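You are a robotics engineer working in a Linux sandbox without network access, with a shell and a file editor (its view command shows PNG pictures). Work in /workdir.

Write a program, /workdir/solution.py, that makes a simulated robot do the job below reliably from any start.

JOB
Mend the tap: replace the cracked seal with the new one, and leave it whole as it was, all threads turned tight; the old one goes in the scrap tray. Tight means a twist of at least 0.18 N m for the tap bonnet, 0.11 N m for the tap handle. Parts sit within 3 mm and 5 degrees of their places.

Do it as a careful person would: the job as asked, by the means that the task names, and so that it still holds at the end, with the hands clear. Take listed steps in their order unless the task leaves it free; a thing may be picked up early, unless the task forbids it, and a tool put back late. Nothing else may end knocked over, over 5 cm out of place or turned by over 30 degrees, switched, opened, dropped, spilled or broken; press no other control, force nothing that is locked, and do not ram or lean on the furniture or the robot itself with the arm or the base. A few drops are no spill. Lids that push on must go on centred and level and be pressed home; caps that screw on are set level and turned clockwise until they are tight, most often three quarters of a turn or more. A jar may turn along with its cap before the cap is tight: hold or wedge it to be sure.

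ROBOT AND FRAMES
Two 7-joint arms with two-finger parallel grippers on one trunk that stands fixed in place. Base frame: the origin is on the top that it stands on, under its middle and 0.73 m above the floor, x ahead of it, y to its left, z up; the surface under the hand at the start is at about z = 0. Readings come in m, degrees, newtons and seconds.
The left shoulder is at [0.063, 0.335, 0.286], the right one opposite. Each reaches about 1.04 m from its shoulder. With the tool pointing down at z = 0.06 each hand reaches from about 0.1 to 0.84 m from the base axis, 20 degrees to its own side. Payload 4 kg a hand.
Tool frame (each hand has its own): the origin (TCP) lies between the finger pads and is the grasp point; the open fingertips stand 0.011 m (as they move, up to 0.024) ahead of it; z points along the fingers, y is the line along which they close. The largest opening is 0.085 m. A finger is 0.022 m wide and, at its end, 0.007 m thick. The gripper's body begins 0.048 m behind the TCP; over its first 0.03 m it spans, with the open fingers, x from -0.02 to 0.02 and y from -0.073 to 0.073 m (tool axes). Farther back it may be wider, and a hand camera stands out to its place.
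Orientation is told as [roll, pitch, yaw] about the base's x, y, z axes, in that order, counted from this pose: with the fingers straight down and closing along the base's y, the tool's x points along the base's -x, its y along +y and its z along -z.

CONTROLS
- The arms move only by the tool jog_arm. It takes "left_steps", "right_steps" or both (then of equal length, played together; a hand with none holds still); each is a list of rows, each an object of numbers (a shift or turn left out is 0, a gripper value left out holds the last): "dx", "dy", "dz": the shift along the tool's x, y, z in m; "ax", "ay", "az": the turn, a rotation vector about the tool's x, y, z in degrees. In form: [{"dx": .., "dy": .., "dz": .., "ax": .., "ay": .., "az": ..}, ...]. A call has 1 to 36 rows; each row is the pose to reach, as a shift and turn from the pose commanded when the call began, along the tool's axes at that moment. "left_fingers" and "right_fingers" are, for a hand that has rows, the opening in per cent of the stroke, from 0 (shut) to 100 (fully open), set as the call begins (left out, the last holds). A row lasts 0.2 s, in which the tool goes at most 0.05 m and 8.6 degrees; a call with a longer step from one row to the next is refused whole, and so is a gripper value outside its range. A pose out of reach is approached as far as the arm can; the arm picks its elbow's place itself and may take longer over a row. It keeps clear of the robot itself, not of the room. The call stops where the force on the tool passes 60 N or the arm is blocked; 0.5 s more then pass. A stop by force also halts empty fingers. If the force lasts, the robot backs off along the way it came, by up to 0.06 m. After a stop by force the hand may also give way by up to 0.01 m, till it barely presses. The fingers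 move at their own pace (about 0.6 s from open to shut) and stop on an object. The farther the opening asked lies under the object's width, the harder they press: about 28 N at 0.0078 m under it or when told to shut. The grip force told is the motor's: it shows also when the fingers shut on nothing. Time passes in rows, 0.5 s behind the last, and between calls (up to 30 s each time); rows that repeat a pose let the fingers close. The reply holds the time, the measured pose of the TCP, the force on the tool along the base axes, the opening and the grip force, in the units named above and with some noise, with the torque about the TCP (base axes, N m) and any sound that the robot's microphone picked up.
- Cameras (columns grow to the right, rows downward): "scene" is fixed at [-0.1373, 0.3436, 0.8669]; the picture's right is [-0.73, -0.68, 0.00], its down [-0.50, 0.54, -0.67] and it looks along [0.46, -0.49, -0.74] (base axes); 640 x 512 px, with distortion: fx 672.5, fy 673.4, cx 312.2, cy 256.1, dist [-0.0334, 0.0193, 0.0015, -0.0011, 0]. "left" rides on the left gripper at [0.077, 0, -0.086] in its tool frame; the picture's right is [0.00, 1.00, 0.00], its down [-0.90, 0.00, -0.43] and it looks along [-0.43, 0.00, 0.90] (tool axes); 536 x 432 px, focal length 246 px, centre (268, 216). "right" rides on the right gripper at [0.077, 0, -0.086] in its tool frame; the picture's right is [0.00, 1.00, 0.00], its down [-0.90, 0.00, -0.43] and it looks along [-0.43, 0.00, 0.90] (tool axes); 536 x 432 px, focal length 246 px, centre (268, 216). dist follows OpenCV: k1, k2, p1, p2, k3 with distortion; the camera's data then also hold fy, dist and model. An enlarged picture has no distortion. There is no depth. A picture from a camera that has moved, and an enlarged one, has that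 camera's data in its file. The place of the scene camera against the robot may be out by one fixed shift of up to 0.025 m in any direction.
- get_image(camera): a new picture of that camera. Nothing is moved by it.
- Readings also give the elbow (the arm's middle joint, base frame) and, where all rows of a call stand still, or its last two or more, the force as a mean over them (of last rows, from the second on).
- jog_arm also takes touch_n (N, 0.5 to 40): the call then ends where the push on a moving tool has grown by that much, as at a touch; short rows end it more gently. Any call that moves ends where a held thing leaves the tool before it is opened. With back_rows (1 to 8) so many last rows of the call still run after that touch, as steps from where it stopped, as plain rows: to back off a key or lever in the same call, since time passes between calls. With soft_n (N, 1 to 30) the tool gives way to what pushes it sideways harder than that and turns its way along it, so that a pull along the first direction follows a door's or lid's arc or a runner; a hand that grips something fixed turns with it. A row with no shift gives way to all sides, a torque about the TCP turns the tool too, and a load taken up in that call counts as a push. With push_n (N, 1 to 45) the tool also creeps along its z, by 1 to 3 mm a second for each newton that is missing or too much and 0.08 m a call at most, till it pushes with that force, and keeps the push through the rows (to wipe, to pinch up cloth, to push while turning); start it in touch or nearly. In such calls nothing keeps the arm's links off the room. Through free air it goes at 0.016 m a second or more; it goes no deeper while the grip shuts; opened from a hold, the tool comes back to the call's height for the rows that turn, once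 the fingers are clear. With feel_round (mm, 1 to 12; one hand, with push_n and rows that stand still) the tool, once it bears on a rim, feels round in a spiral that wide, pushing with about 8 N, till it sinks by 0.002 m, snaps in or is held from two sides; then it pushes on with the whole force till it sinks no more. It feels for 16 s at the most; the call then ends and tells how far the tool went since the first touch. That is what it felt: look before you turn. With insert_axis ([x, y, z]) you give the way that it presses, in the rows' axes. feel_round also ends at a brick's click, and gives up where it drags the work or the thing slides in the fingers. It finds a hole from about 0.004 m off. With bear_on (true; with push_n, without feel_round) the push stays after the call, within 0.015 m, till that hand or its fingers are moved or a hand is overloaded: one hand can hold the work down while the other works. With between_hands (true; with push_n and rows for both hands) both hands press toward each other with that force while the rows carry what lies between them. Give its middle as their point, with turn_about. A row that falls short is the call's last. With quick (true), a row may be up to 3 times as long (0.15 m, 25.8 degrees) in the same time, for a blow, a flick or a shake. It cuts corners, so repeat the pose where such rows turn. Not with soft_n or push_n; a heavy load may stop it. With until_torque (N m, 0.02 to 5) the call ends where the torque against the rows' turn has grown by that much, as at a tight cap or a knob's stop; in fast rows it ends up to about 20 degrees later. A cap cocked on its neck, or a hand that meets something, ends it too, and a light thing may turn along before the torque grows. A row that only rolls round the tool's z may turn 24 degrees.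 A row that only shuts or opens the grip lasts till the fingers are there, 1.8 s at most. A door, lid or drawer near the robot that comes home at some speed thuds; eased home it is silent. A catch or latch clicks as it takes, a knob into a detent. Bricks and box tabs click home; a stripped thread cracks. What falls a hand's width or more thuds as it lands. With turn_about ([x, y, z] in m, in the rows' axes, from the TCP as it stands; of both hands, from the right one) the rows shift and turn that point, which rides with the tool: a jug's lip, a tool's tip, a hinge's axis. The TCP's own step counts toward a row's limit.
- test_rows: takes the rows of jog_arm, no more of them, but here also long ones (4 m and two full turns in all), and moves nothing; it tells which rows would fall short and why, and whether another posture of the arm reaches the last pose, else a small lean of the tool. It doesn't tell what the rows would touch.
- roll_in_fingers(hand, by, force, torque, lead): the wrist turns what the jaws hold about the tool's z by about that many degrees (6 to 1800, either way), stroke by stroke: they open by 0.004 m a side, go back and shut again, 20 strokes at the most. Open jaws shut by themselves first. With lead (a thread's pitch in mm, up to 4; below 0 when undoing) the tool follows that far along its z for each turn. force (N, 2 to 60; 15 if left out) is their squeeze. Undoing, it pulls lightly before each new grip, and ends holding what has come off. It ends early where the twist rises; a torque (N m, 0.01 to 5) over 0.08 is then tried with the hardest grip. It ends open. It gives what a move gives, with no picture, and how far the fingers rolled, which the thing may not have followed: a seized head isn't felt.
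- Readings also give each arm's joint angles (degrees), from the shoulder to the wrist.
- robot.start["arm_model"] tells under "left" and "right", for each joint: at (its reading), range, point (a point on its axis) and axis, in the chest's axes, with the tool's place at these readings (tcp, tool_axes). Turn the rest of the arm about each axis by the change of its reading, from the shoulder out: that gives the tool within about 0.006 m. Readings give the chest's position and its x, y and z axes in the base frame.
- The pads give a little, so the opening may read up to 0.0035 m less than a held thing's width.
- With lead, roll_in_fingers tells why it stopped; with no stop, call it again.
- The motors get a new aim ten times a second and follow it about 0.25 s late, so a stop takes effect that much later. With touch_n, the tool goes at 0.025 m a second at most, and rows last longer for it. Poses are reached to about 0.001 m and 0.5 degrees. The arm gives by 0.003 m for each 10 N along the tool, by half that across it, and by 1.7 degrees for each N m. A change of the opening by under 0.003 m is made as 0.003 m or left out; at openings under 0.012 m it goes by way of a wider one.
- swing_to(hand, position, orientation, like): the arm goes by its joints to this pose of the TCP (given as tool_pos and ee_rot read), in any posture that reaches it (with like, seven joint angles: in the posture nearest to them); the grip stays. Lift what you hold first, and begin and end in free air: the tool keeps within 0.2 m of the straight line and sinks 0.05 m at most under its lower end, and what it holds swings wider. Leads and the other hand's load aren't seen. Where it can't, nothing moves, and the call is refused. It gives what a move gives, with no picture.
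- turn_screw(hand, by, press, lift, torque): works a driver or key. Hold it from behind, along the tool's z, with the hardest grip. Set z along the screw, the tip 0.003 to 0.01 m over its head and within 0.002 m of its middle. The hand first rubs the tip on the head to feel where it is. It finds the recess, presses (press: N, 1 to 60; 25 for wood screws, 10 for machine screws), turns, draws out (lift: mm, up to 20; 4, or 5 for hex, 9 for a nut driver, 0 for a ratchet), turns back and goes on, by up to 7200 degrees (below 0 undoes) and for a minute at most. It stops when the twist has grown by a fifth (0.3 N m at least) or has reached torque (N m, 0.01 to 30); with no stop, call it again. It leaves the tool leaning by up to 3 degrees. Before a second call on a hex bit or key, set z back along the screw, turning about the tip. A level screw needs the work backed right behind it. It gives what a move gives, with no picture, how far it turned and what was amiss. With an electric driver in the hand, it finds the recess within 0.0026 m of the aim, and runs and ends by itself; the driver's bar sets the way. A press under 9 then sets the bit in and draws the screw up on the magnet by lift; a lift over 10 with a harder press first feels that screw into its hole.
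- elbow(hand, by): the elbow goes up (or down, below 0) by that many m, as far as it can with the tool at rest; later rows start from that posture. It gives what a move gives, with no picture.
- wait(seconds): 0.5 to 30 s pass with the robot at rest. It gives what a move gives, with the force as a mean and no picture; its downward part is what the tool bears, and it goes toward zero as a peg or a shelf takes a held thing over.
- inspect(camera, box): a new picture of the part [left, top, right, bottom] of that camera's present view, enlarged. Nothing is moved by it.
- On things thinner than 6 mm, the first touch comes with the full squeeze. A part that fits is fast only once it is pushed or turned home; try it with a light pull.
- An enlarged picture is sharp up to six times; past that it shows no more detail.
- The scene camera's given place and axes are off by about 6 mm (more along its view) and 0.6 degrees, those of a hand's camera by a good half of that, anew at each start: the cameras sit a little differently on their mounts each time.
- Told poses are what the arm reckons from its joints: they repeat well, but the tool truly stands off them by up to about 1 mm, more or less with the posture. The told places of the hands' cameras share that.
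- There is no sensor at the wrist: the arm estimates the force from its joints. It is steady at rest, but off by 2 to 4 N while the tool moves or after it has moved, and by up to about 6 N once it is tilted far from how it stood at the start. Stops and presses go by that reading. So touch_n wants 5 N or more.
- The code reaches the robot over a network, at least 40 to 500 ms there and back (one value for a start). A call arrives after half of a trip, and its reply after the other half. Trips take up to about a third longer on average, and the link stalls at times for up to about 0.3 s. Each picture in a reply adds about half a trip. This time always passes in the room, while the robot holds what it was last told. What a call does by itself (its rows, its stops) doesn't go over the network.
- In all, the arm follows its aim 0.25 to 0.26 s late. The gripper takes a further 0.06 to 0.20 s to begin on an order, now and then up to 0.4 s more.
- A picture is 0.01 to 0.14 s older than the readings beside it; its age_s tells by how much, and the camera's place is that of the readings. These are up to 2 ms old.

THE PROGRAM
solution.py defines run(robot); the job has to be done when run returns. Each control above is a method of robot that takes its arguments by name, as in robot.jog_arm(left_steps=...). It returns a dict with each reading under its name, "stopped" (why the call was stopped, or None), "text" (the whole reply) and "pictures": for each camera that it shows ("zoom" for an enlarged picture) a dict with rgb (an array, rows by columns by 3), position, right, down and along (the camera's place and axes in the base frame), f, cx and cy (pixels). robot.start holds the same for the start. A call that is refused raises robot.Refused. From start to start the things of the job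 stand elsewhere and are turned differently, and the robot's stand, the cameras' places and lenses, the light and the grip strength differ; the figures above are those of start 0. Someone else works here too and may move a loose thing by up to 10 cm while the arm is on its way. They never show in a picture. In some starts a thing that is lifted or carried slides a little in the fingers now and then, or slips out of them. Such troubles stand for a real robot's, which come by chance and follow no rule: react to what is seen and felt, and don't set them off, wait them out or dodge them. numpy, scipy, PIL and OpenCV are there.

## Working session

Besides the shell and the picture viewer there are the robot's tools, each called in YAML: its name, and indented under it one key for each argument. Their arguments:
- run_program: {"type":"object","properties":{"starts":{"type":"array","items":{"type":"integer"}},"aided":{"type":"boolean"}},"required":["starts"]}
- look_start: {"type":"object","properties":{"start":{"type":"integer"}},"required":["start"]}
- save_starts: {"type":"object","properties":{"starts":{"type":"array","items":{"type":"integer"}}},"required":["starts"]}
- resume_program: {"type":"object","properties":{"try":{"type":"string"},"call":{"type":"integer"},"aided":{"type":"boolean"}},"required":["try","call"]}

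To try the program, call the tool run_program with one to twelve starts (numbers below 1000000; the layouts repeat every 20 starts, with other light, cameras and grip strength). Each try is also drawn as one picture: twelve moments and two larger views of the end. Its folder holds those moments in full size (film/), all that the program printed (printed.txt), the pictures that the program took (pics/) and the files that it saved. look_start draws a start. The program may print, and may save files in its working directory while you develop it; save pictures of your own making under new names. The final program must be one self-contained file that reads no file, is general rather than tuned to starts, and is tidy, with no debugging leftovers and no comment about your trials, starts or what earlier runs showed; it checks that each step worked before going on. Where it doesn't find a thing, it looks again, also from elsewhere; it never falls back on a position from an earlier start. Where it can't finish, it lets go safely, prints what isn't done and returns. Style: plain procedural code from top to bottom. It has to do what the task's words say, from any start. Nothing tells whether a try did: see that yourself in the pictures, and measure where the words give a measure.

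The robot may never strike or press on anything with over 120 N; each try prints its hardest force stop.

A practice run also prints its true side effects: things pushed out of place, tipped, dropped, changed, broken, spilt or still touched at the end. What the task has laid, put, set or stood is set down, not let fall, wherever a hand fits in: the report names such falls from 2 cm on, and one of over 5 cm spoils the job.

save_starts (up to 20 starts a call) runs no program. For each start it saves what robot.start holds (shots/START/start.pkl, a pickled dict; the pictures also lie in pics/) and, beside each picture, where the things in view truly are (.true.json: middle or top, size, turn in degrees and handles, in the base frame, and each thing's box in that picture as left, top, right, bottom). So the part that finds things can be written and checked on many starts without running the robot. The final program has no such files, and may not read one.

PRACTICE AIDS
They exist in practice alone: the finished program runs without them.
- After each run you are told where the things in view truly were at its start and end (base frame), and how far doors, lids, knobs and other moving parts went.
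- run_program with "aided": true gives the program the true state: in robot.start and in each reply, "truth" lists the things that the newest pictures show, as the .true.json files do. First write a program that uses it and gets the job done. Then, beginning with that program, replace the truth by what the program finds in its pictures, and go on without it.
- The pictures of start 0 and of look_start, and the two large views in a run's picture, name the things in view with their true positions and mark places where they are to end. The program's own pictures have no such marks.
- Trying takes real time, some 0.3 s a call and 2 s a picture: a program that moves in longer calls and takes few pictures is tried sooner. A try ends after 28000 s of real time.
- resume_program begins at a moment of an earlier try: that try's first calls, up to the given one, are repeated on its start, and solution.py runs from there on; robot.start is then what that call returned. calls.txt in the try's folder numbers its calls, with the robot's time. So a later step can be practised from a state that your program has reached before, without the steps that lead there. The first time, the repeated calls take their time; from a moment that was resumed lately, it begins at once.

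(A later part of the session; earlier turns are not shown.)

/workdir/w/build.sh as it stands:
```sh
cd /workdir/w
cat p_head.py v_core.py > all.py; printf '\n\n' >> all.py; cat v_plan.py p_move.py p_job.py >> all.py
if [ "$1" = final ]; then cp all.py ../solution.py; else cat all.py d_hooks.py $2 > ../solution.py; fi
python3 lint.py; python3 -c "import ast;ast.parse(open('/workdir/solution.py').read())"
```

```bash
cd /workdir/runs; grep -v ' see \|wide' 039_start68/log.txt | cut -c1-190 | head -70
```

```text
 368.1 #163 STEP ['new seal']
 368.1 #163 look_for ['new seal']
 368.1 #164   jog l overlook 15 [350.8, 248.8, 384.5] [-0.1, 24.2, 10.9] F [-0.9, 0.5, -0.6] Tz 0.26 w 60.4 0.1 el 0.69  
 371.9 #166   jog r overlook 17 [352.9, -149.9, 382.7] [-0.1, 24.0, -5.7] F [1.8, -0.5, -0.7] Tz 0.12 w 60.0 0.1 el 0.64  
 376.6 #168   jog l overlook 5 [389.6, 250.9, 420.3] [-0.3, 0.1, 11.6] F [-0.6, 2.4, 0.2] Tz -0.06 w 60.4 0.0 el 0.71  
 378.7 #170   jog r overlook 5 [390.1, -150.3, 420.1] [0.3, 0.3, -6.5] F [-0.4, -1.5, -1.3] Tz 0.18 w 60.0 0.1 el 0.68  
 380.9 #171 peaks [([4.0, 256.0], 0.49), ([206.0, 200.0], 0.3), ([46.0, 198.0], 0.23), ([-60.0, 164.0], 0.19)]
 380.9 #171 identify ['new seal']
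 380.9 #172   jog r travel 14 [278.3, -549.2, 419.2] [-0.1, 0.2, -100.3] F [-0.4, -1.8, -0.6] Tz 0.08 w 60.0 0.0 el 0.71  
 385.9 #173 plan left [-51.0, 262.0, 118.0] [0.0, -25.0, 0.0] cost 4.1
 385.9 #174   jog l travel 17 [-50.4, 262.0, 117.1] [0.1, -25.2, 0.4] F [1.3, 0.4, 1.2] Tz -0.14 w 60.4 0.1 el 0.67  
 390.9 #176 plan left [-23.0, 214.0, 118.0] [0.0, -25.0, 60.0] cost 4.2
 390.9 #177   jog l travel 4 [-36.7, 238.2, 117.2] [0.2, -25.1, 30.0] F [0.9, 0.6, -0.9] Tz -0.16 w 60.4 0.1 el 0.67  
 394.5 #178   jog l travel 4 [-23.3, 214.1, 117.3] [0.1, -25.2, 59.9] F [0.2, 0.8, -0.6] Tz -0.16 w 60.4 0.0 el 0.68  
 396.1 #179   jog l travel 1 [-23.4, 214.1, 117.3] [0.1, -25.2, 59.9] F [0.2, 1.2, -0.8] Tz -0.18 w 60.4 0.0 el 0.68  
 397.0 #181 plan left [4.0, 207.0, 118.0] [0.0, -25.0, 90.0] cost 5.1
 397.0 #182   jog l travel 4 [-0.7, 208.1, 118.0] [0.1, -25.2, 84.0] F [-1.3, 0.8, 0.1] Tz -0.25 w 60.4 0.0 el 0.68  
 400.8 #183   jog l travel 2 [4.2, 206.5, 117.8] [-0.2, -24.9, 90.2] F [0.5, 0.8, -1.0] Tz -0.11 w 60.4 0.1 el 0.68  
 401.9 #184 slip_on ['new seal']
 401.9 #184 put_on_stud ['new seal']
 401.9 #184 pick_up ['new seal']
 401.9 #185   jog l travel 19 [279.9, 550.7, 419.4] [0.1, -0.1, 100.1] F [-0.7, -0.4, -0.4] Tz 0.08 w 60.4 0.2 el 0.69  
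 409.3 #186   test right hand would fall short: row 5, 6, 7, 8 (row 5: the arm would meet the other arm; short by 0.064 m and 10.0 degrees; another p
 409.3 #187 plan right [-2.0, 253.0, 29.0] [0.0, -20.0, 60.0] cost 7.0
 409.3 #188   jog r travel 18 [139.1, 56.6, 230.6] [-0.1, -10.8, -12.7] F [1.4, -0.9, -0.6] Tz 0.21 w 34.0 0.1 el 0.67  
 417.3 #189   jog r travel 11 [-10.3, 238.2, 75.9] [0.0, -20.0, 60.0] F [0.2, 0.5, -0.8] Tz 0.06 w 34.0 0.1 el 0.54  
 420.4 #191   jog r reach_rou 2 [-11.0, 239.1, 75.9] [0.0, -20.0, 60.0] F [0.1, 0.3, 0.1] Tz -0.01 w 34.0 0.1 el 0.54  
 422.8 #192   jog r feel_to 11 [-1.2, 253.0, 27.8] [0.0, -19.9, 60.0] F [2.3, -0.2, -0.6] Tz 0.08 w 34.0 0.0 el 0.51  
 425.7 #194   jog r reach_rou 2 [-1.2, 253.1, 28.3] [0.0, -20.0, 60.0] F [2.4, -0.2, -0.4] Tz 0.08 w 34.0 0.1 el 0.51  
 427.3 #195   jog r feel_to 1 [-1.2, 253.1, 28.3] [0.0, -20.0, 60.0] F [2.4, -0.3, -0.4] Tz 0.07 w 34.0 0.0 el 0.51  
 428.2 #196   jog r set_finge 1 [-1.8, 253.7, 28.2] [0.0, -19.9, 60.0] F [3.2, 0.0, -0.4] Tz 0.15 w 18.8 6.7 el 0.51  
 429.4 #197   jog r feel_to 8 [-8.7, 242.2, 66.4] [0.0, -20.0, 60.0] F [2.6, 0.2, -0.8] Tz 0.08 w 18.8 6.7 el 0.53  
 431.8 #198 held new seal match 0.78 [2.1, 0.4, 22.1] [-20.0, 1.9] was [1.4, -0.0, 23.4] [-19.7, 0.0] err None 031_held_new_seal
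 431.8 #199 plan right [165.0, 30.0, 113.0] [0.0, -20.5, 0.0] cost 1.7
 431.8 #200   jog r travel 17 [164.3, 29.3, 165.8] [-0.1, -20.5, -0.1] F [2.6, 0.2, -2.7] Tz 0.15 w 18.8 7.2 el 0.66  
 437.1 #201 held new seal match 0.71 [2.6, 0.5, 21.6] [-20.1, 2.3] was [2.1, 0.4, 22.1] [-20.0, 1.9] err None 032_held_new_seal
 437.1 #202   jog r bring_ove 2 [164.2, 29.4, 166.1] [-0.1, -20.5, -0.1] F [2.6, 0.2, -2.7] Tz 0.14 w 18.8 6.4 el 0.66  
 438.6 #203   jog r feel_to 19 [164.5, 29.6, 138.5] [-0.1, -20.5, -0.1] F [2.5, -1.1, -0.9] Tz 0.02 w 20.4 10.1 el 0.65 stopped in row 12 (right hand): the force on the tool changed by as mu
 441.7 #204   jog r feel_to 9 [164.8, 29.6, 113.7] [0.1, -20.5, -0.1] F [0.2, 1.0, 3.4] Tz 0.12 w 20.4 9.9 el 0.64  
 444.3 #205   jog r set_finge 1 [164.8, 29.5, 113.7] [0.2, -20.4, -0.2] F [2.2, -0.5, -1.3] Tz 0.16 w 34.0 0.2 el 0.64  
 445.8 #205 check_seated ['right', 'new seal']
 445.8 #206   jog r check_sea 3 [165.6, 28.8, 167.3] [0.2, -20.4, -0.2] F [2.0, -1.6, 0.1] Tz -0.1 w 34.0 0.1 el 0.66  
 447.2 #207   jog r check_sea 1 [165.5, 28.8, 167.0] [0.2, -20.4, -0.2] F [2.1, -1.6, 0.2] Tz -0.1 w 34.0 0.1 el 0.66  
 448.1 #208 stud new seal match 0.83 over seat [-0.4, 0.4, 1.2] err None 033_stud_new_seal
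 448.1 #208 free_the_hand []
 448.1 #209   jog r feel_to 12 [144.7, 28.6, 223.3] [0.2, -20.4, -0.2] F [0.8, -1.6, -0.8] Tz 0.18 w 34.0 0.1 el 0.68  
 451.8 #210   jog r travel 20 [281.6, -548.5, 420.9] [0.0, -0.1, -99.7] F [0.8, -0.6, -1.5] Tz 0.17 w 34.0 0.0 el 0.71  
```

```bash
cd /workdir/w; sh build.sh
```

```text
undefined set() unused {None} long [] lines 1517
```

run_program:
  starts: [60,61,63,64,65,69,70,71,74,75,88,102]
  aided: false

```text
start 60: the program ran to its end; ended at 626 s after 328 calls; force stops 0; side effects: none; picture: runs/040_start60/film.png
truly, at the start (base frame, m): new seal middle [0.259, 0.038, 0.006], turned -177.0 degrees; tap bonnet middle [0.32, 0.13, 0.089], turned -90.0 degrees; tap handle middle [0.32, 0.13, 0.154], turned -90.0 degrees; drip scrap top [0.244, -0.181, 0.004], turned -76.0 degrees; leaflet middle [0.535, -0.191, 0.133], turned -84.0 degrees; handle rest middle [0.338, -0.011, 0.017], turned -69.0 degrees; scrap tray middle [0.244, -0.181, 0.013], turned -76.0 degrees
truly, at the end (base frame, m): tap bonnet middle [0.32, 0.13, 0.089], turned -105.0 degrees; tap handle middle [0.32, 0.13, 0.154], turned -85.0 degrees; cracked seal middle [0.245, -0.181, 0.01], turned -104.0 degrees; drip scrap top [0.245, -0.181, 0.004], turned -76.0 degrees
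599 stopped in row 8 (right hand): the torque grew by the amount asked; the commanded pose is now the me []
The tap is mended.

start 61: the program ran to its end; ended at 686 s after 350 calls; force stops 0; side effects: none; picture: runs/040_start61/film.png
truly, at the start (base frame, m): new seal middle [0.312, 0.233, 0.006], turned -60.0 degrees; tap bonnet middle [0.27, 0.13, 0.089], turned -90.0 degrees; tap handle middle [0.27, 0.13, 0.154], turned -90.0 degrees; drip scrap top [0.258, -0.204, 0.004], turned -56.0 degrees; leaflet middle [0.533, -0.205, 0.133], turned -101.0 degrees
truly, at the end (base frame, m): new seal middle [0.271, 0.129, 0.091], turned -51.0 degrees; tap bonnet middle [0.27, 0.13, 0.089], turned -102.0 degrees; tap handle middle [0.27, 0.13, 0.154], turned -86.0 degrees; cracked seal middle [0.259, -0.204, 0.01], turned -90.0 degrees; drip scrap top [0.258, -0.204, 0.004], turned -56.0 degrees
Setback: the new seal is not where it should be.
660 stopped in row 8 (right hand): the torque grew by the amount asked; the commanded pose is now the me []
The tap is mended.

start 63: the program ran to its end; ended at 652 s after 329 calls; force stops 0; side effects: none; picture: runs/040_start63/film.png
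truly, at the start (base frame, m): new seal middle [0.355, 0.266, 0.006], turned 22.0 degrees; tap bonnet middle [0.32, 0.13, 0.089], turned -90.0 degrees; tap handle middle [0.32, 0.13, 0.154], turned -90.0 degrees; drip scrap top [0.354, -0.185, 0.004], turned -91.0 degrees; leaflet middle [0.536, -0.224, 0.133], turned -95.0 degrees; handle rest middle [0.329, -0.018, 0.017], turned -101.0 degrees; scrap tray middle [0.354, -0.185, 0.013], turned -91.0 degrees
truly, at the end (base frame, m): tap bonnet middle [0.32, 0.13, 0.089], turned -110.0 degrees; tap handle middle [0.32, 0.13, 0.154], turned -83.0 degrees; cracked seal middle [0.355, -0.185, 0.01], turned -105.0 degrees; drip scrap top [0.354, -0.184, 0.004], turned -91.0 degrees
626 stopped in row 8 (right hand): the torque grew by the amount asked; the commanded pose is now the me []
The tap is mended.

start 64: the program ran to its end; ended at 695 s after 327 calls; force stops 0; side effects: none; picture: runs/040_start64/film.png
truly, at the start (base frame, m): new seal middle [0.178, 0.309, 0.006], turned 58.0 degrees; tap bonnet middle [0.27, 0.08, 0.089], turned -90.0 degrees; tap handle middle [0.27, 0.08, 0.154], turned -90.0 degrees; drip scrap top [0.234, -0.219, 0.004], turned -86.0 degrees; leaflet middle [0.503, -0.262, 0.133], turned -99.0 degrees; handle rest middle [0.248, -0.087, 0.017], turned -94.0 degrees
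truly, at the end (base frame, m): tap bonnet middle [0.27, 0.08, 0.089], turned -102.0 degrees; tap handle middle [0.27, 0.08, 0.154], turned -84.0 degrees; cracked seal middle [0.234, -0.222, 0.01], turned -105.0 degrees; drip scrap top [0.234, -0.219, 0.004], turned -86.0 degrees
The tap is mended.

start 65: the program ran to its end; ended at 713 s after 376 calls; force stops 0; side effects: none; picture: runs/040_start65/film.png
truly, at the start (base frame, m): new seal middle [0.314, 0.225, 0.006], turned 98.0 degrees; tap bonnet middle [0.27, 0.03, 0.089], turned -90.0 degrees; tap handle middle [0.27, 0.03, 0.154], turned -90.0 degrees; drip scrap top [0.27, -0.259, 0.004], turned -102.0 degrees; leaflet middle [0.504, -0.353, 0.133], turned -94.0 degrees
truly, at the end (base frame, m): tap bonnet middle [0.27, 0.03, 0.089], turned 2.0 degrees; tap handle middle [0.27, 0.03, 0.154], turned -84.0 degrees; cracked seal middle [0.273, -0.258, 0.01], turned -105.0 degrees; drip scrap top [0.27, -0.26, 0.004], turned -102.0 degrees; leaflet middle [0.504, -0.353, 0.133], turned -94.0 degrees
418 stopped in row 6 (right hand): the torque grew by the amount asked; the commanded pose is now the me []
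472 stopped in row 8 (right hand): the torque grew by the amount asked; the commanded pose is now the me []
682 stopped in row 8 (right hand): the torque grew by the amount asked; the commanded pose is now the me []
The tap is mended.

start 69: the program ran to its end; ended at 675 s after 359 calls; force stops 0; side effects: none; picture: runs/040_start69/film.png
truly, at the start (base frame, m): new seal middle [0.047, 0.095, 0.006], turned 36.0 degrees; tap bonnet middle [0.17, 0.08, 0.089], turned -90.0 degrees; tap handle middle [0.17, 0.08, 0.154], turned -90.0 degrees; drip scrap top [0.19, -0.242, 0.004], turned -66.0 degrees; leaflet middle [0.409, -0.267, 0.133], turned -88.0 degrees; handle rest middle [0.234, -0.048, 0.017], turned -92.0 degrees
truly, at the end (base frame, m): tap bonnet middle [0.17, 0.08, 0.089], turned 169.0 degrees; tap handle middle [0.17, 0.08, 0.154], turned -81.0 degrees; cracked seal middle [0.193, -0.243, 0.01], turned -120.0 degrees; drip scrap top [0.19, -0.242, 0.004], turned -66.0 degrees; tap spares carton middle [0.46, 0.5, 0.028], turned -98.0 degrees
649 stopped in row 8 (right hand): the torque grew by the amount asked; the commanded pose is now the me []
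The tap is mended.

start 70: the program ran to its end; ended at 849 s after 405 calls; force stops 0; side effects: none; picture: runs/040_start70/film.png
truly, at the start (base frame, m): new seal middle [0.353, 0.289, 0.006], turned -47.0 degrees; tap bonnet middle [0.27, 0.03, 0.089], turned -90.0 degrees; tap handle middle [0.27, 0.03, 0.154], turned -90.0 degrees; drip scrap top [0.282, -0.272, 0.004], turned -61.0 degrees; leaflet middle [0.502, -0.308, 0.133], turned -90.0 degrees; handle rest middle [0.243, -0.113, 0.017], turned -91.0 degrees; scrap tray middle [0.282, -0.272, 0.013], turned -61.0 degrees
truly, at the end (base frame, m): new seal middle [0.27, 0.03, 0.091], turned -69.0 degrees; tap bonnet middle [0.27, 0.03, 0.089], turned 4.0 degrees; tap handle middle [0.27, 0.03, 0.154], turned -80.0 degrees; cracked seal middle [0.284, -0.272, 0.01], turned -91.0 degrees; drip scrap top [0.282, -0.272, 0.004], turned -61.0 degrees
Setback: the new seal is not where it should be.
815 stopped in row 8 (right hand): the torque grew by the amount asked; the commanded pose is now the me []
The tap is mended.

start 71: the program ran to its end; ended at 782 s after 372 calls; force stops 0; side effects: none; picture: runs/040_start71/film.png
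truly, at the start (base frame, m): new seal middle [0.153, 0.238, 0.006], turned 155.0 degrees; tap bonnet middle [0.27, 0.13, 0.089], turned -90.0 degrees; tap handle middle [0.27, 0.13, 0.154], turned -90.0 degrees; drip scrap top [0.226, -0.207, 0.004], turned -71.0 degrees
truly, at the end (base frame, m): tap bonnet middle [0.27, 0.13, 0.089], turned 139.0 degrees; tap handle middle [0.27, 0.13, 0.154], turned -82.0 degrees; cracked seal middle [0.228, -0.206, 0.01], turned -105.0 degrees; drip scrap top [0.226, -0.207, 0.004], turned -71.0 degrees
752 stopped in row 8 (right hand): the torque grew by the amount asked; the commanded pose is now the me []
The tap is mended.

start 74: the program ran to its end; ended at 645 s after 327 calls; force stops 0; side effects: none; picture: runs/040_start74/film.png
truly, at the start (base frame, m): new seal middle [0.311, 0.221, 0.006], turned -112.0 degrees; tap bonnet middle [0.17, 0.18, 0.089], turned -90.0 degrees; tap handle middle [0.17, 0.18, 0.154], turned -90.0 degrees; drip scrap top [0.189, -0.107, 0.004], turned -72.0 degrees; leaflet middle [0.481, -0.196, 0.133], turned -87.0 degrees
truly, at the end (base frame, m): new seal middle [0.169, 0.18, 0.091], turned 21.0 degrees; tap bonnet middle [0.17, 0.18, 0.089], turned -103.0 degrees; tap handle middle [0.17, 0.18, 0.154], turned -88.0 degrees; cracked seal middle [0.191, -0.107, 0.01], turned -90.0 degrees; drip scrap top [0.189, -0.107, 0.004], turned -72.0 degrees; tap spares carton middle [0.46, 0.6, 0.028], turned -98.0 degrees
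612 stopped in row 8 (right hand): the torque grew by the amount asked; the commanded pose is now the me []
The tap is mended.

start 75: the program ran to its end; ended at 713 s after 354 calls; force stops 0; side effects: none; picture: runs/040_start75/film.png
truly, at the start (base frame, m): new seal middle [0.312, 0.2, 0.006], turned 49.0 degrees; tap bonnet middle [0.32, 0.08, 0.089], turned -90.0 degrees; tap handle middle [0.32, 0.08, 0.154], turned -90.0 degrees; drip scrap top [0.245, -0.197, 0.004], turned -86.0 degrees; handle rest middle [0.25, -0.041, 0.017], turned -77.0 degrees
truly, at the end (base frame, m): tap bonnet middle [0.32, 0.08, 0.089], turned 5.0 degrees; tap handle middle [0.32, 0.08, 0.154], turned -90.0 degrees; cracked seal middle [0.247, -0.198, 0.01], turned -105.0 degrees; drip scrap top [0.245, -0.197, 0.004], turned -86.0 degrees
480 stopped in row 7 (right hand): the torque grew by the amount asked; the commanded pose is now the me []
486 stopped in row 8 (right hand): the torque grew by the amount asked; the commanded pose is now the me []
The tap is mended.

start 88: the program ran to its end; ended at 828 s after 425 calls; force stops 0; side effects: none; picture: runs/040_start88/film.png
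truly, at the start (base frame, m): new seal middle [0.065, 0.219, 0.006], turned -16.0 degrees; tap bonnet middle [0.17, 0.03, 0.089], turned -90.0 degrees; tap handle middle [0.17, 0.03, 0.154], turned -90.0 degrees; drip scrap top [0.077, -0.181, 0.004], turned -119.0 degrees; leaflet middle [0.419, -0.318, 0.133], turned -99.0 degrees; handle rest middle [0.227, -0.122, 0.017], turned -75.0 degrees
truly, at the end (base frame, m): tap bonnet middle [0.17, 0.03, 0.089], turned -105.0 degrees; tap handle middle [0.17, 0.03, 0.154], turned 40.0 degrees; cracked seal middle [0.082, -0.18, 0.01], turned -90.0 degrees; drip scrap top [0.077, -0.181, 0.004], turned -119.0 degrees; leaflet middle [0.419, -0.318, 0.133], turned -99.0 degrees; tap spares carton middle [0.46, 0.45, 0.028], turned -98.0 degrees
204 stopped in row 6 (right hand): the held thing left the tool; the commanded pose is now the measured  ['heard: thud']
Setback: the handle has slipped out of the fingers.
802 stopped in row 8 (right hand): the torque grew by the amount asked; the commanded pose is now the me []
The tap is mended.

start 102: the program ran to its end; ended at 661 s after 348 calls; force stops 0; side effects: none; picture: runs/040_start102/film.png
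truly, at the start (base frame, m): new seal middle [0.249, 0.154, 0.006], turned -32.0 degrees; tap bonnet middle [0.12, -0.02, 0.089], turned -90.0 degrees; tap handle middle [0.12, -0.02, 0.154], turned -90.0 degrees; drip scrap top [0.18, -0.334, 0.004], turned -97.0 degrees; leaflet middle [0.383, -0.314, 0.133], turned -81.0 degrees
truly, at the end (base frame, m): tap bonnet middle [0.12, -0.02, 0.089], turned 6.0 degrees; tap handle middle [0.12, -0.02, 0.154], turned -83.0 degrees; cracked seal middle [0.199, -0.328, 0.01], turned 76.0 degrees; drip scrap top [0.181, -0.332, 0.004], turned -97.0 degrees; leaflet middle [0.383, -0.314, 0.133], turned -81.0 degrees; tap spares carton middle [0.41, 0.4, 0.028], turned -98.0 degrees
630 stopped in row 8 (left hand): the torque grew by the amount asked; the commanded pose is now the mea []
The tap is mended.
```

```bash
cd /workdir; ls; ls w; tail -60 runs/040_start102/log.txt
```

```text
data
pics
runs
shots
solution.py
start0
w
X.pkl
all.py
all_019.py
all_035.py
build.sh
cal1.py
cal2.pkl
cal2.py
d_hooks.py
dev.py
e1.py
e10.py
e11.py
e12.py
e2.py
e20.py
e21.py
e22.py
e23.py
e24.py
e3.py
e30.py
e30a.py
e31.py
e32.py
e32a.py
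e4.py
e5.py
e6.py
e7.py
e8.py
e9.py
e_lib.py
ed.py
geo.py
lib.py
lib0.py
lint.py
m.png
m2.png
mont.py
old019
old035
p_head.py
p_job.py
p_move.py
scenes0.png
scenes1.png
show.py
t1.py
t10.py
t11.py
t12.py
t13.py
t14.py
t15.py
t16.py
t17.py
t18.py
t19.py
t2.py
t20.py
t21.py
t22.py
t23.py
t3.py
t30.py
t31.py
t32.py
t33.py
t34.py
t35.py
t36.py
t37.py
t4.py
t5.py
t6.py
t7.py
t8.py
t9.py
v_core.py
v_head.py
v_plan.py
vis0.py
x0left.pkl
 540.5 #293   jog l stroke 8 [120.1, -18.7, 183.8] [-0.2, -0.2, 90.0] F [0.5, 0.6, 1.2] Tz 0.11 w 43.2 0.1 el 0.67  
 543.6 #294   jog l set_finge 1 [119.5, -18.7, 183.8] [-0.1, -0.2, 89.8] F [-1.8, 0.6, 1.5] Tz 0.11 w 30.0 32.4 el 0.67  
 544.9 #295   jog l stroke 8 [120.7, -20.7, 183.6] [-0.2, -0.4, -30.2] F [2.4, -3.0, 1.4] Tz 0.08 w 30.0 32.3 el 0.69  
 547.4 #296   jog l stroke 8 [119.5, -19.5, 182.9] [-0.1, -0.2, 90.0] F [0.6, 0.4, 0.4] Tz 0.03 w 44.0 0.1 el 0.67  
 551.0 #297   jog l set_finge 1 [119.3, -19.4, 183.8] [0.1, -0.2, 90.1] F [-2.0, -0.1, 2.0] Tz -0.01 w 30.5 32.9 el 0.67  
 552.2 #298   jog l stroke 8 [120.5, -20.4, 183.5] [-0.1, -0.3, -30.4] F [0.6, -1.5, 1.6] Tz 0.04 w 30.5 32.6 el 0.69  
 554.9 #299   jog l stroke 8 [119.2, -19.2, 183.2] [-0.2, -0.2, 90.0] F [0.4, 1.2, 0.4] Tz 0.1 w 43.2 0.0 el 0.67  
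 557.8 #300   jog l set_finge 1 [119.4, -18.8, 183.0] [-0.1, -0.2, 89.9] F [-0.1, 2.7, 1.1] Tz 0.11 w 30.5 33.7 el 0.67  
 558.9 #301   jog l stroke 8 [120.8, -20.7, 182.8] [-0.2, -0.3, -30.3] F [1.3, -3.8, 1.3] Tz 0.0 w 30.5 32.8 el 0.69  
 561.5 #302   jog l stroke 8 [119.6, -19.2, 182.2] [-0.1, -0.2, 90.3] F [0.0, 0.3, -0.1] Tz 0.01 w 43.2 0.1 el 0.67  
 564.7 #303   jog l set_finge 1 [119.4, -19.2, 182.1] [-0.1, -0.2, 90.0] F [-0.5, 0.0, 0.9] Tz -0.02 w 30.0 32.7 el 0.67  
 566.0 #304   jog l stroke 8 [120.5, -20.5, 182.0] [-0.2, -0.3, -30.4] F [-0.4, -3.3, 1.7] Tz 0.0 w 30.0 32.9 el 0.69  
 568.6 #305   jog l stroke 8 [119.8, -19.4, 182.0] [0.0, -0.1, 89.9] F [0.1, 0.2, 0.4] Tz -0.02 w 44.0 0.0 el 0.67  
 571.8 #306   jog l set_finge 1 [119.4, -19.2, 181.5] [0.1, -0.1, 90.0] F [-1.2, 0.7, 1.7] Tz -0.01 w 30.5 32.8 el 0.67  
 573.0 #307   jog l stroke 8 [120.2, -20.5, 181.2] [0.0, -0.3, -30.4] F [1.1, -2.7, 0.5] Tz 0.1 w 30.5 32.9 el 0.69  
 575.6 #308   jog l stroke 8 [120.0, -19.5, 181.7] [0.0, 0.1, 90.2] F [-0.6, 0.3, 0.2] Tz 0.03 w 43.2 0.2 el 0.67  
 578.5 #309   jog l set_finge 1 [119.6, -19.3, 181.8] [0.1, 0.0, 90.0] F [-2.6, 0.1, 0.5] Tz 0.03 w 30.5 33.3 el 0.67  
 579.6 #310   jog l stroke 8 [120.3, -20.5, 181.5] [-0.1, -0.3, -30.3] F [0.7, -2.7, 1.3] Tz -0.03 w 30.5 33.5 el 0.69  
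 582.2 #311   jog l stroke 8 [119.7, -19.1, 181.1] [-0.3, 0.0, 90.0] F [0.6, 0.5, 1.2] Tz 0.07 w 43.2 0.1 el 0.67  
 585.0 #312   jog l set_finge 1 [119.5, -19.2, 181.0] [-0.3, 0.0, 89.8] F [-0.1, 0.2, 1.3] Tz 0.01 w 30.0 32.6 el 0.67  
 586.2 #313   jog l stroke 8 [120.3, -20.6, 180.8] [-0.3, -0.3, -30.6] F [0.4, -2.2, 1.1] Tz 0.01 w 30.0 32.6 el 0.69  
 588.9 #314   jog l stroke 8 [119.9, -19.6, 181.2] [0.1, 0.0, 89.9] F [0.8, 0.3, 1.0] Tz -0.08 w 44.0 0.0 el 0.67  
 592.0 #315   jog l set_finge 1 [119.6, -19.5, 181.1] [0.1, -0.1, 89.7] F [-1.1, 0.3, 1.9] Tz -0.09 w 30.5 32.6 el 0.67  
 593.3 #316   jog l stroke 8 [120.3, -20.1, 180.7] [0.0, -0.1, -30.3] F [0.3, -6.9, 0.1] Tz 0.05 w 30.5 33.2 el 0.69  
 596.4 #317   jog l stroke 8 [119.4, -19.4, 180.4] [-0.2, 0.1, 90.1] F [0.8, -0.2, 1.1] Tz 0.07 w 43.2 0.1 el 0.67  
 599.4 #318   jog l set_finge 1 [119.4, -19.4, 180.3] [-0.2, 0.1, 90.0] F [0.4, -0.1, 1.3] Tz 0.09 w 30.5 32.5 el 0.67  
 600.4 #319   jog l stroke 8 [120.2, -20.3, 180.2] [-0.2, -0.3, -30.6] F [1.1, -1.8, 1.1] Tz -0.09 w 30.5 32.6 el 0.69  
 603.0 #320   jog l stroke 8 [120.2, -19.4, 179.6] [0.0, -0.1, 90.1] F [0.9, 0.4, 1.2] Tz 0.12 w 43.2 0.1 el 0.67  
 606.1 #321   jog l set_finge 1 [119.5, -19.3, 179.9] [0.1, -0.1, 90.0] F [-1.3, 0.4, 2.1] Tz 0.1 w 30.0 32.6 el 0.67  
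 607.2 #322   jog l stroke 8 [120.2, -20.4, 179.4] [0.0, -0.3, -30.5] F [1.5, -2.9, 1.4] Tz 0.14 w 30.0 32.8 el 0.69  
 609.8 #323   jog l stroke 8 [119.9, -19.3, 179.0] [-0.1, 0.1, 90.3] F [-0.3, 0.0, 1.1] Tz 0.03 w 44.0 0.1 el 0.67  
 613.0 #324   jog l set_finge 1 [119.4, -19.1, 179.1] [0.0, 0.1, 89.6] F [-2.6, 0.3, 1.1] Tz 0.02 w 30.5 32.8 el 0.67  
 614.2 #325   jog l stroke 8 [120.5, -20.6, 178.9] [-0.1, -0.2, -30.3] F [1.0, -1.1, 2.1] Tz 0.07 w 30.5 32.8 el 0.69  
 617.3 #326   jog l stroke 8 [119.6, -19.8, 178.9] [0.1, 0.1, 90.0] F [0.3, 1.2, 0.6] Tz 0.18 w 43.2 0.0 el 0.67  
 620.1 #327   jog l set_finge 1 [119.4, -19.7, 178.8] [0.1, 0.0, 89.8] F [-1.1, 1.0, 1.0] Tz 0.14 w 30.5 32.7 el 0.67  
 621.2 #328   jog l stroke 8 [120.1, -20.1, 178.5] [-0.1, -0.3, -30.4] F [-0.2, -2.1, 0.9] Tz 0.18 w 30.5 33.3 el 0.69  
 623.7 #329   jog l stroke 8 [119.9, -19.2, 179.2] [-0.2, -0.2, 90.1] F [0.1, 0.0, -0.7] Tz 0.08 w 44.0 0.1 el 0.67  
 626.6 #330   jog l set_finge 1 [119.7, -19.2, 179.2] [-0.2, -0.2, 89.9] F [-0.5, -0.3, -0.5] Tz 0.11 w 30.5 33.3 el 0.67  
 627.7 #331   jog l stroke 8 [120.5, -20.5, 178.9] [0.0, -0.4, -28.4] F [0.5, 0.4, 0.6] Tz -0.21 w 30.5 33.2 el 0.69 stopped in row 8 (left hand): the torque grew by the amount asked; the commanded pose is now the measured one 
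 630.5 #332   jog l stroke 7 [119.3, -19.6, 178.4] [0.4, 0.1, 90.7] F [0.0, -0.5, 1.9] Tz 0.04 w 44.0 0.2 el 0.67  
 633.3 #333   jog l set_finge 1 [119.3, -19.7, 178.5] [0.4, 0.0, 90.6] F [-0.6, -0.6, 2.3] Tz 0.1 w 30.5 33.0 el 0.67  
 634.5 #334   jog l stroke 12 [119.7, -19.9, 178.1] [0.0, 0.1, 41.3] F [0.2, -0.4, 1.3] Tz 0.49 w 30.0 33.0 el 0.68  
 638.8 #335 twist 0.5
 638.8 #336   jog l set_finge 1 [119.7, -19.9, 178.1] [0.0, 0.1, 40.2] F [1.0, -0.6, 0.7] Tz 0.05 w 44.0 0.0 el 0.68  
 641.0 #337 twist 0.03
 641.0 #338   jog l set_finge 1 [119.6, -19.9, 178.1] [-0.1, 0.1, 40.2] F [0.8, -0.4, 1.0] Tz 0.02 w 30.0 33.5 el 0.68  
 642.0 #339   jog l stroke 4 [120.1, -20.0, 178.1] [-0.1, 0.2, 32.3] F [-1.0, -0.2, 1.7] Tz 0.64 w 30.5 32.5 el 0.68  
 644.7 #340 twist 0.59
 644.7 #341   jog l set_finge 1 [120.2, -20.0, 178.0] [-0.1, 0.2, 31.3] F [-1.3, -0.7, 1.0] Tz 0.02 w 43.2 0.0 el 0.68  
 646.9 #342 twist 0.01
 646.9 #342 check_seated ['left', 'handle']
 646.9 #343   jog l check_sea 3 [119.9, -19.6, 233.3] [-0.1, 0.2, 31.3] F [1.6, -0.4, 0.0] Tz -0.03 w 43.2 0.1 el 0.69  
 648.2 #344   jog l check_sea 1 [120.0, -19.6, 233.1] [-0.1, 0.2, 31.3] F [1.6, -0.4, 0.0] Tz -0.06 w 43.2 0.1 el 0.69  
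 649.1 #345 stud handle match 0.89 over seat [-0.9, -0.8, 0.2] err None 044_stud_handle
 649.1 #345 >>> The tap is mended.
 649.1 #345 free_the_hand []
 649.1 #346   jog l feel_to 4 [120.2, -19.9, 250.1] [-0.1, 0.2, 31.3] F [1.2, 1.3, 0.1] Tz -0.1 w 43.2 0.0 el 0.7  
 650.8 #347   jog l travel 18 [277.7, 550.5, 420.6] [0.3, -0.2, 100.1] F [0.0, 0.0, -0.3] Tz -0.08 w 43.2 0.0 el 0.63  
 655.4 #348    swing_to left [0.05, 0.33, 0.71] [279.7, 550.0, 420.2] [-35.0, -0.6, 10.0, 86.4, 0.2, 94.2, 125.0] 
 661.2 #348 tap [119.6, -19.8, -2.0]
```

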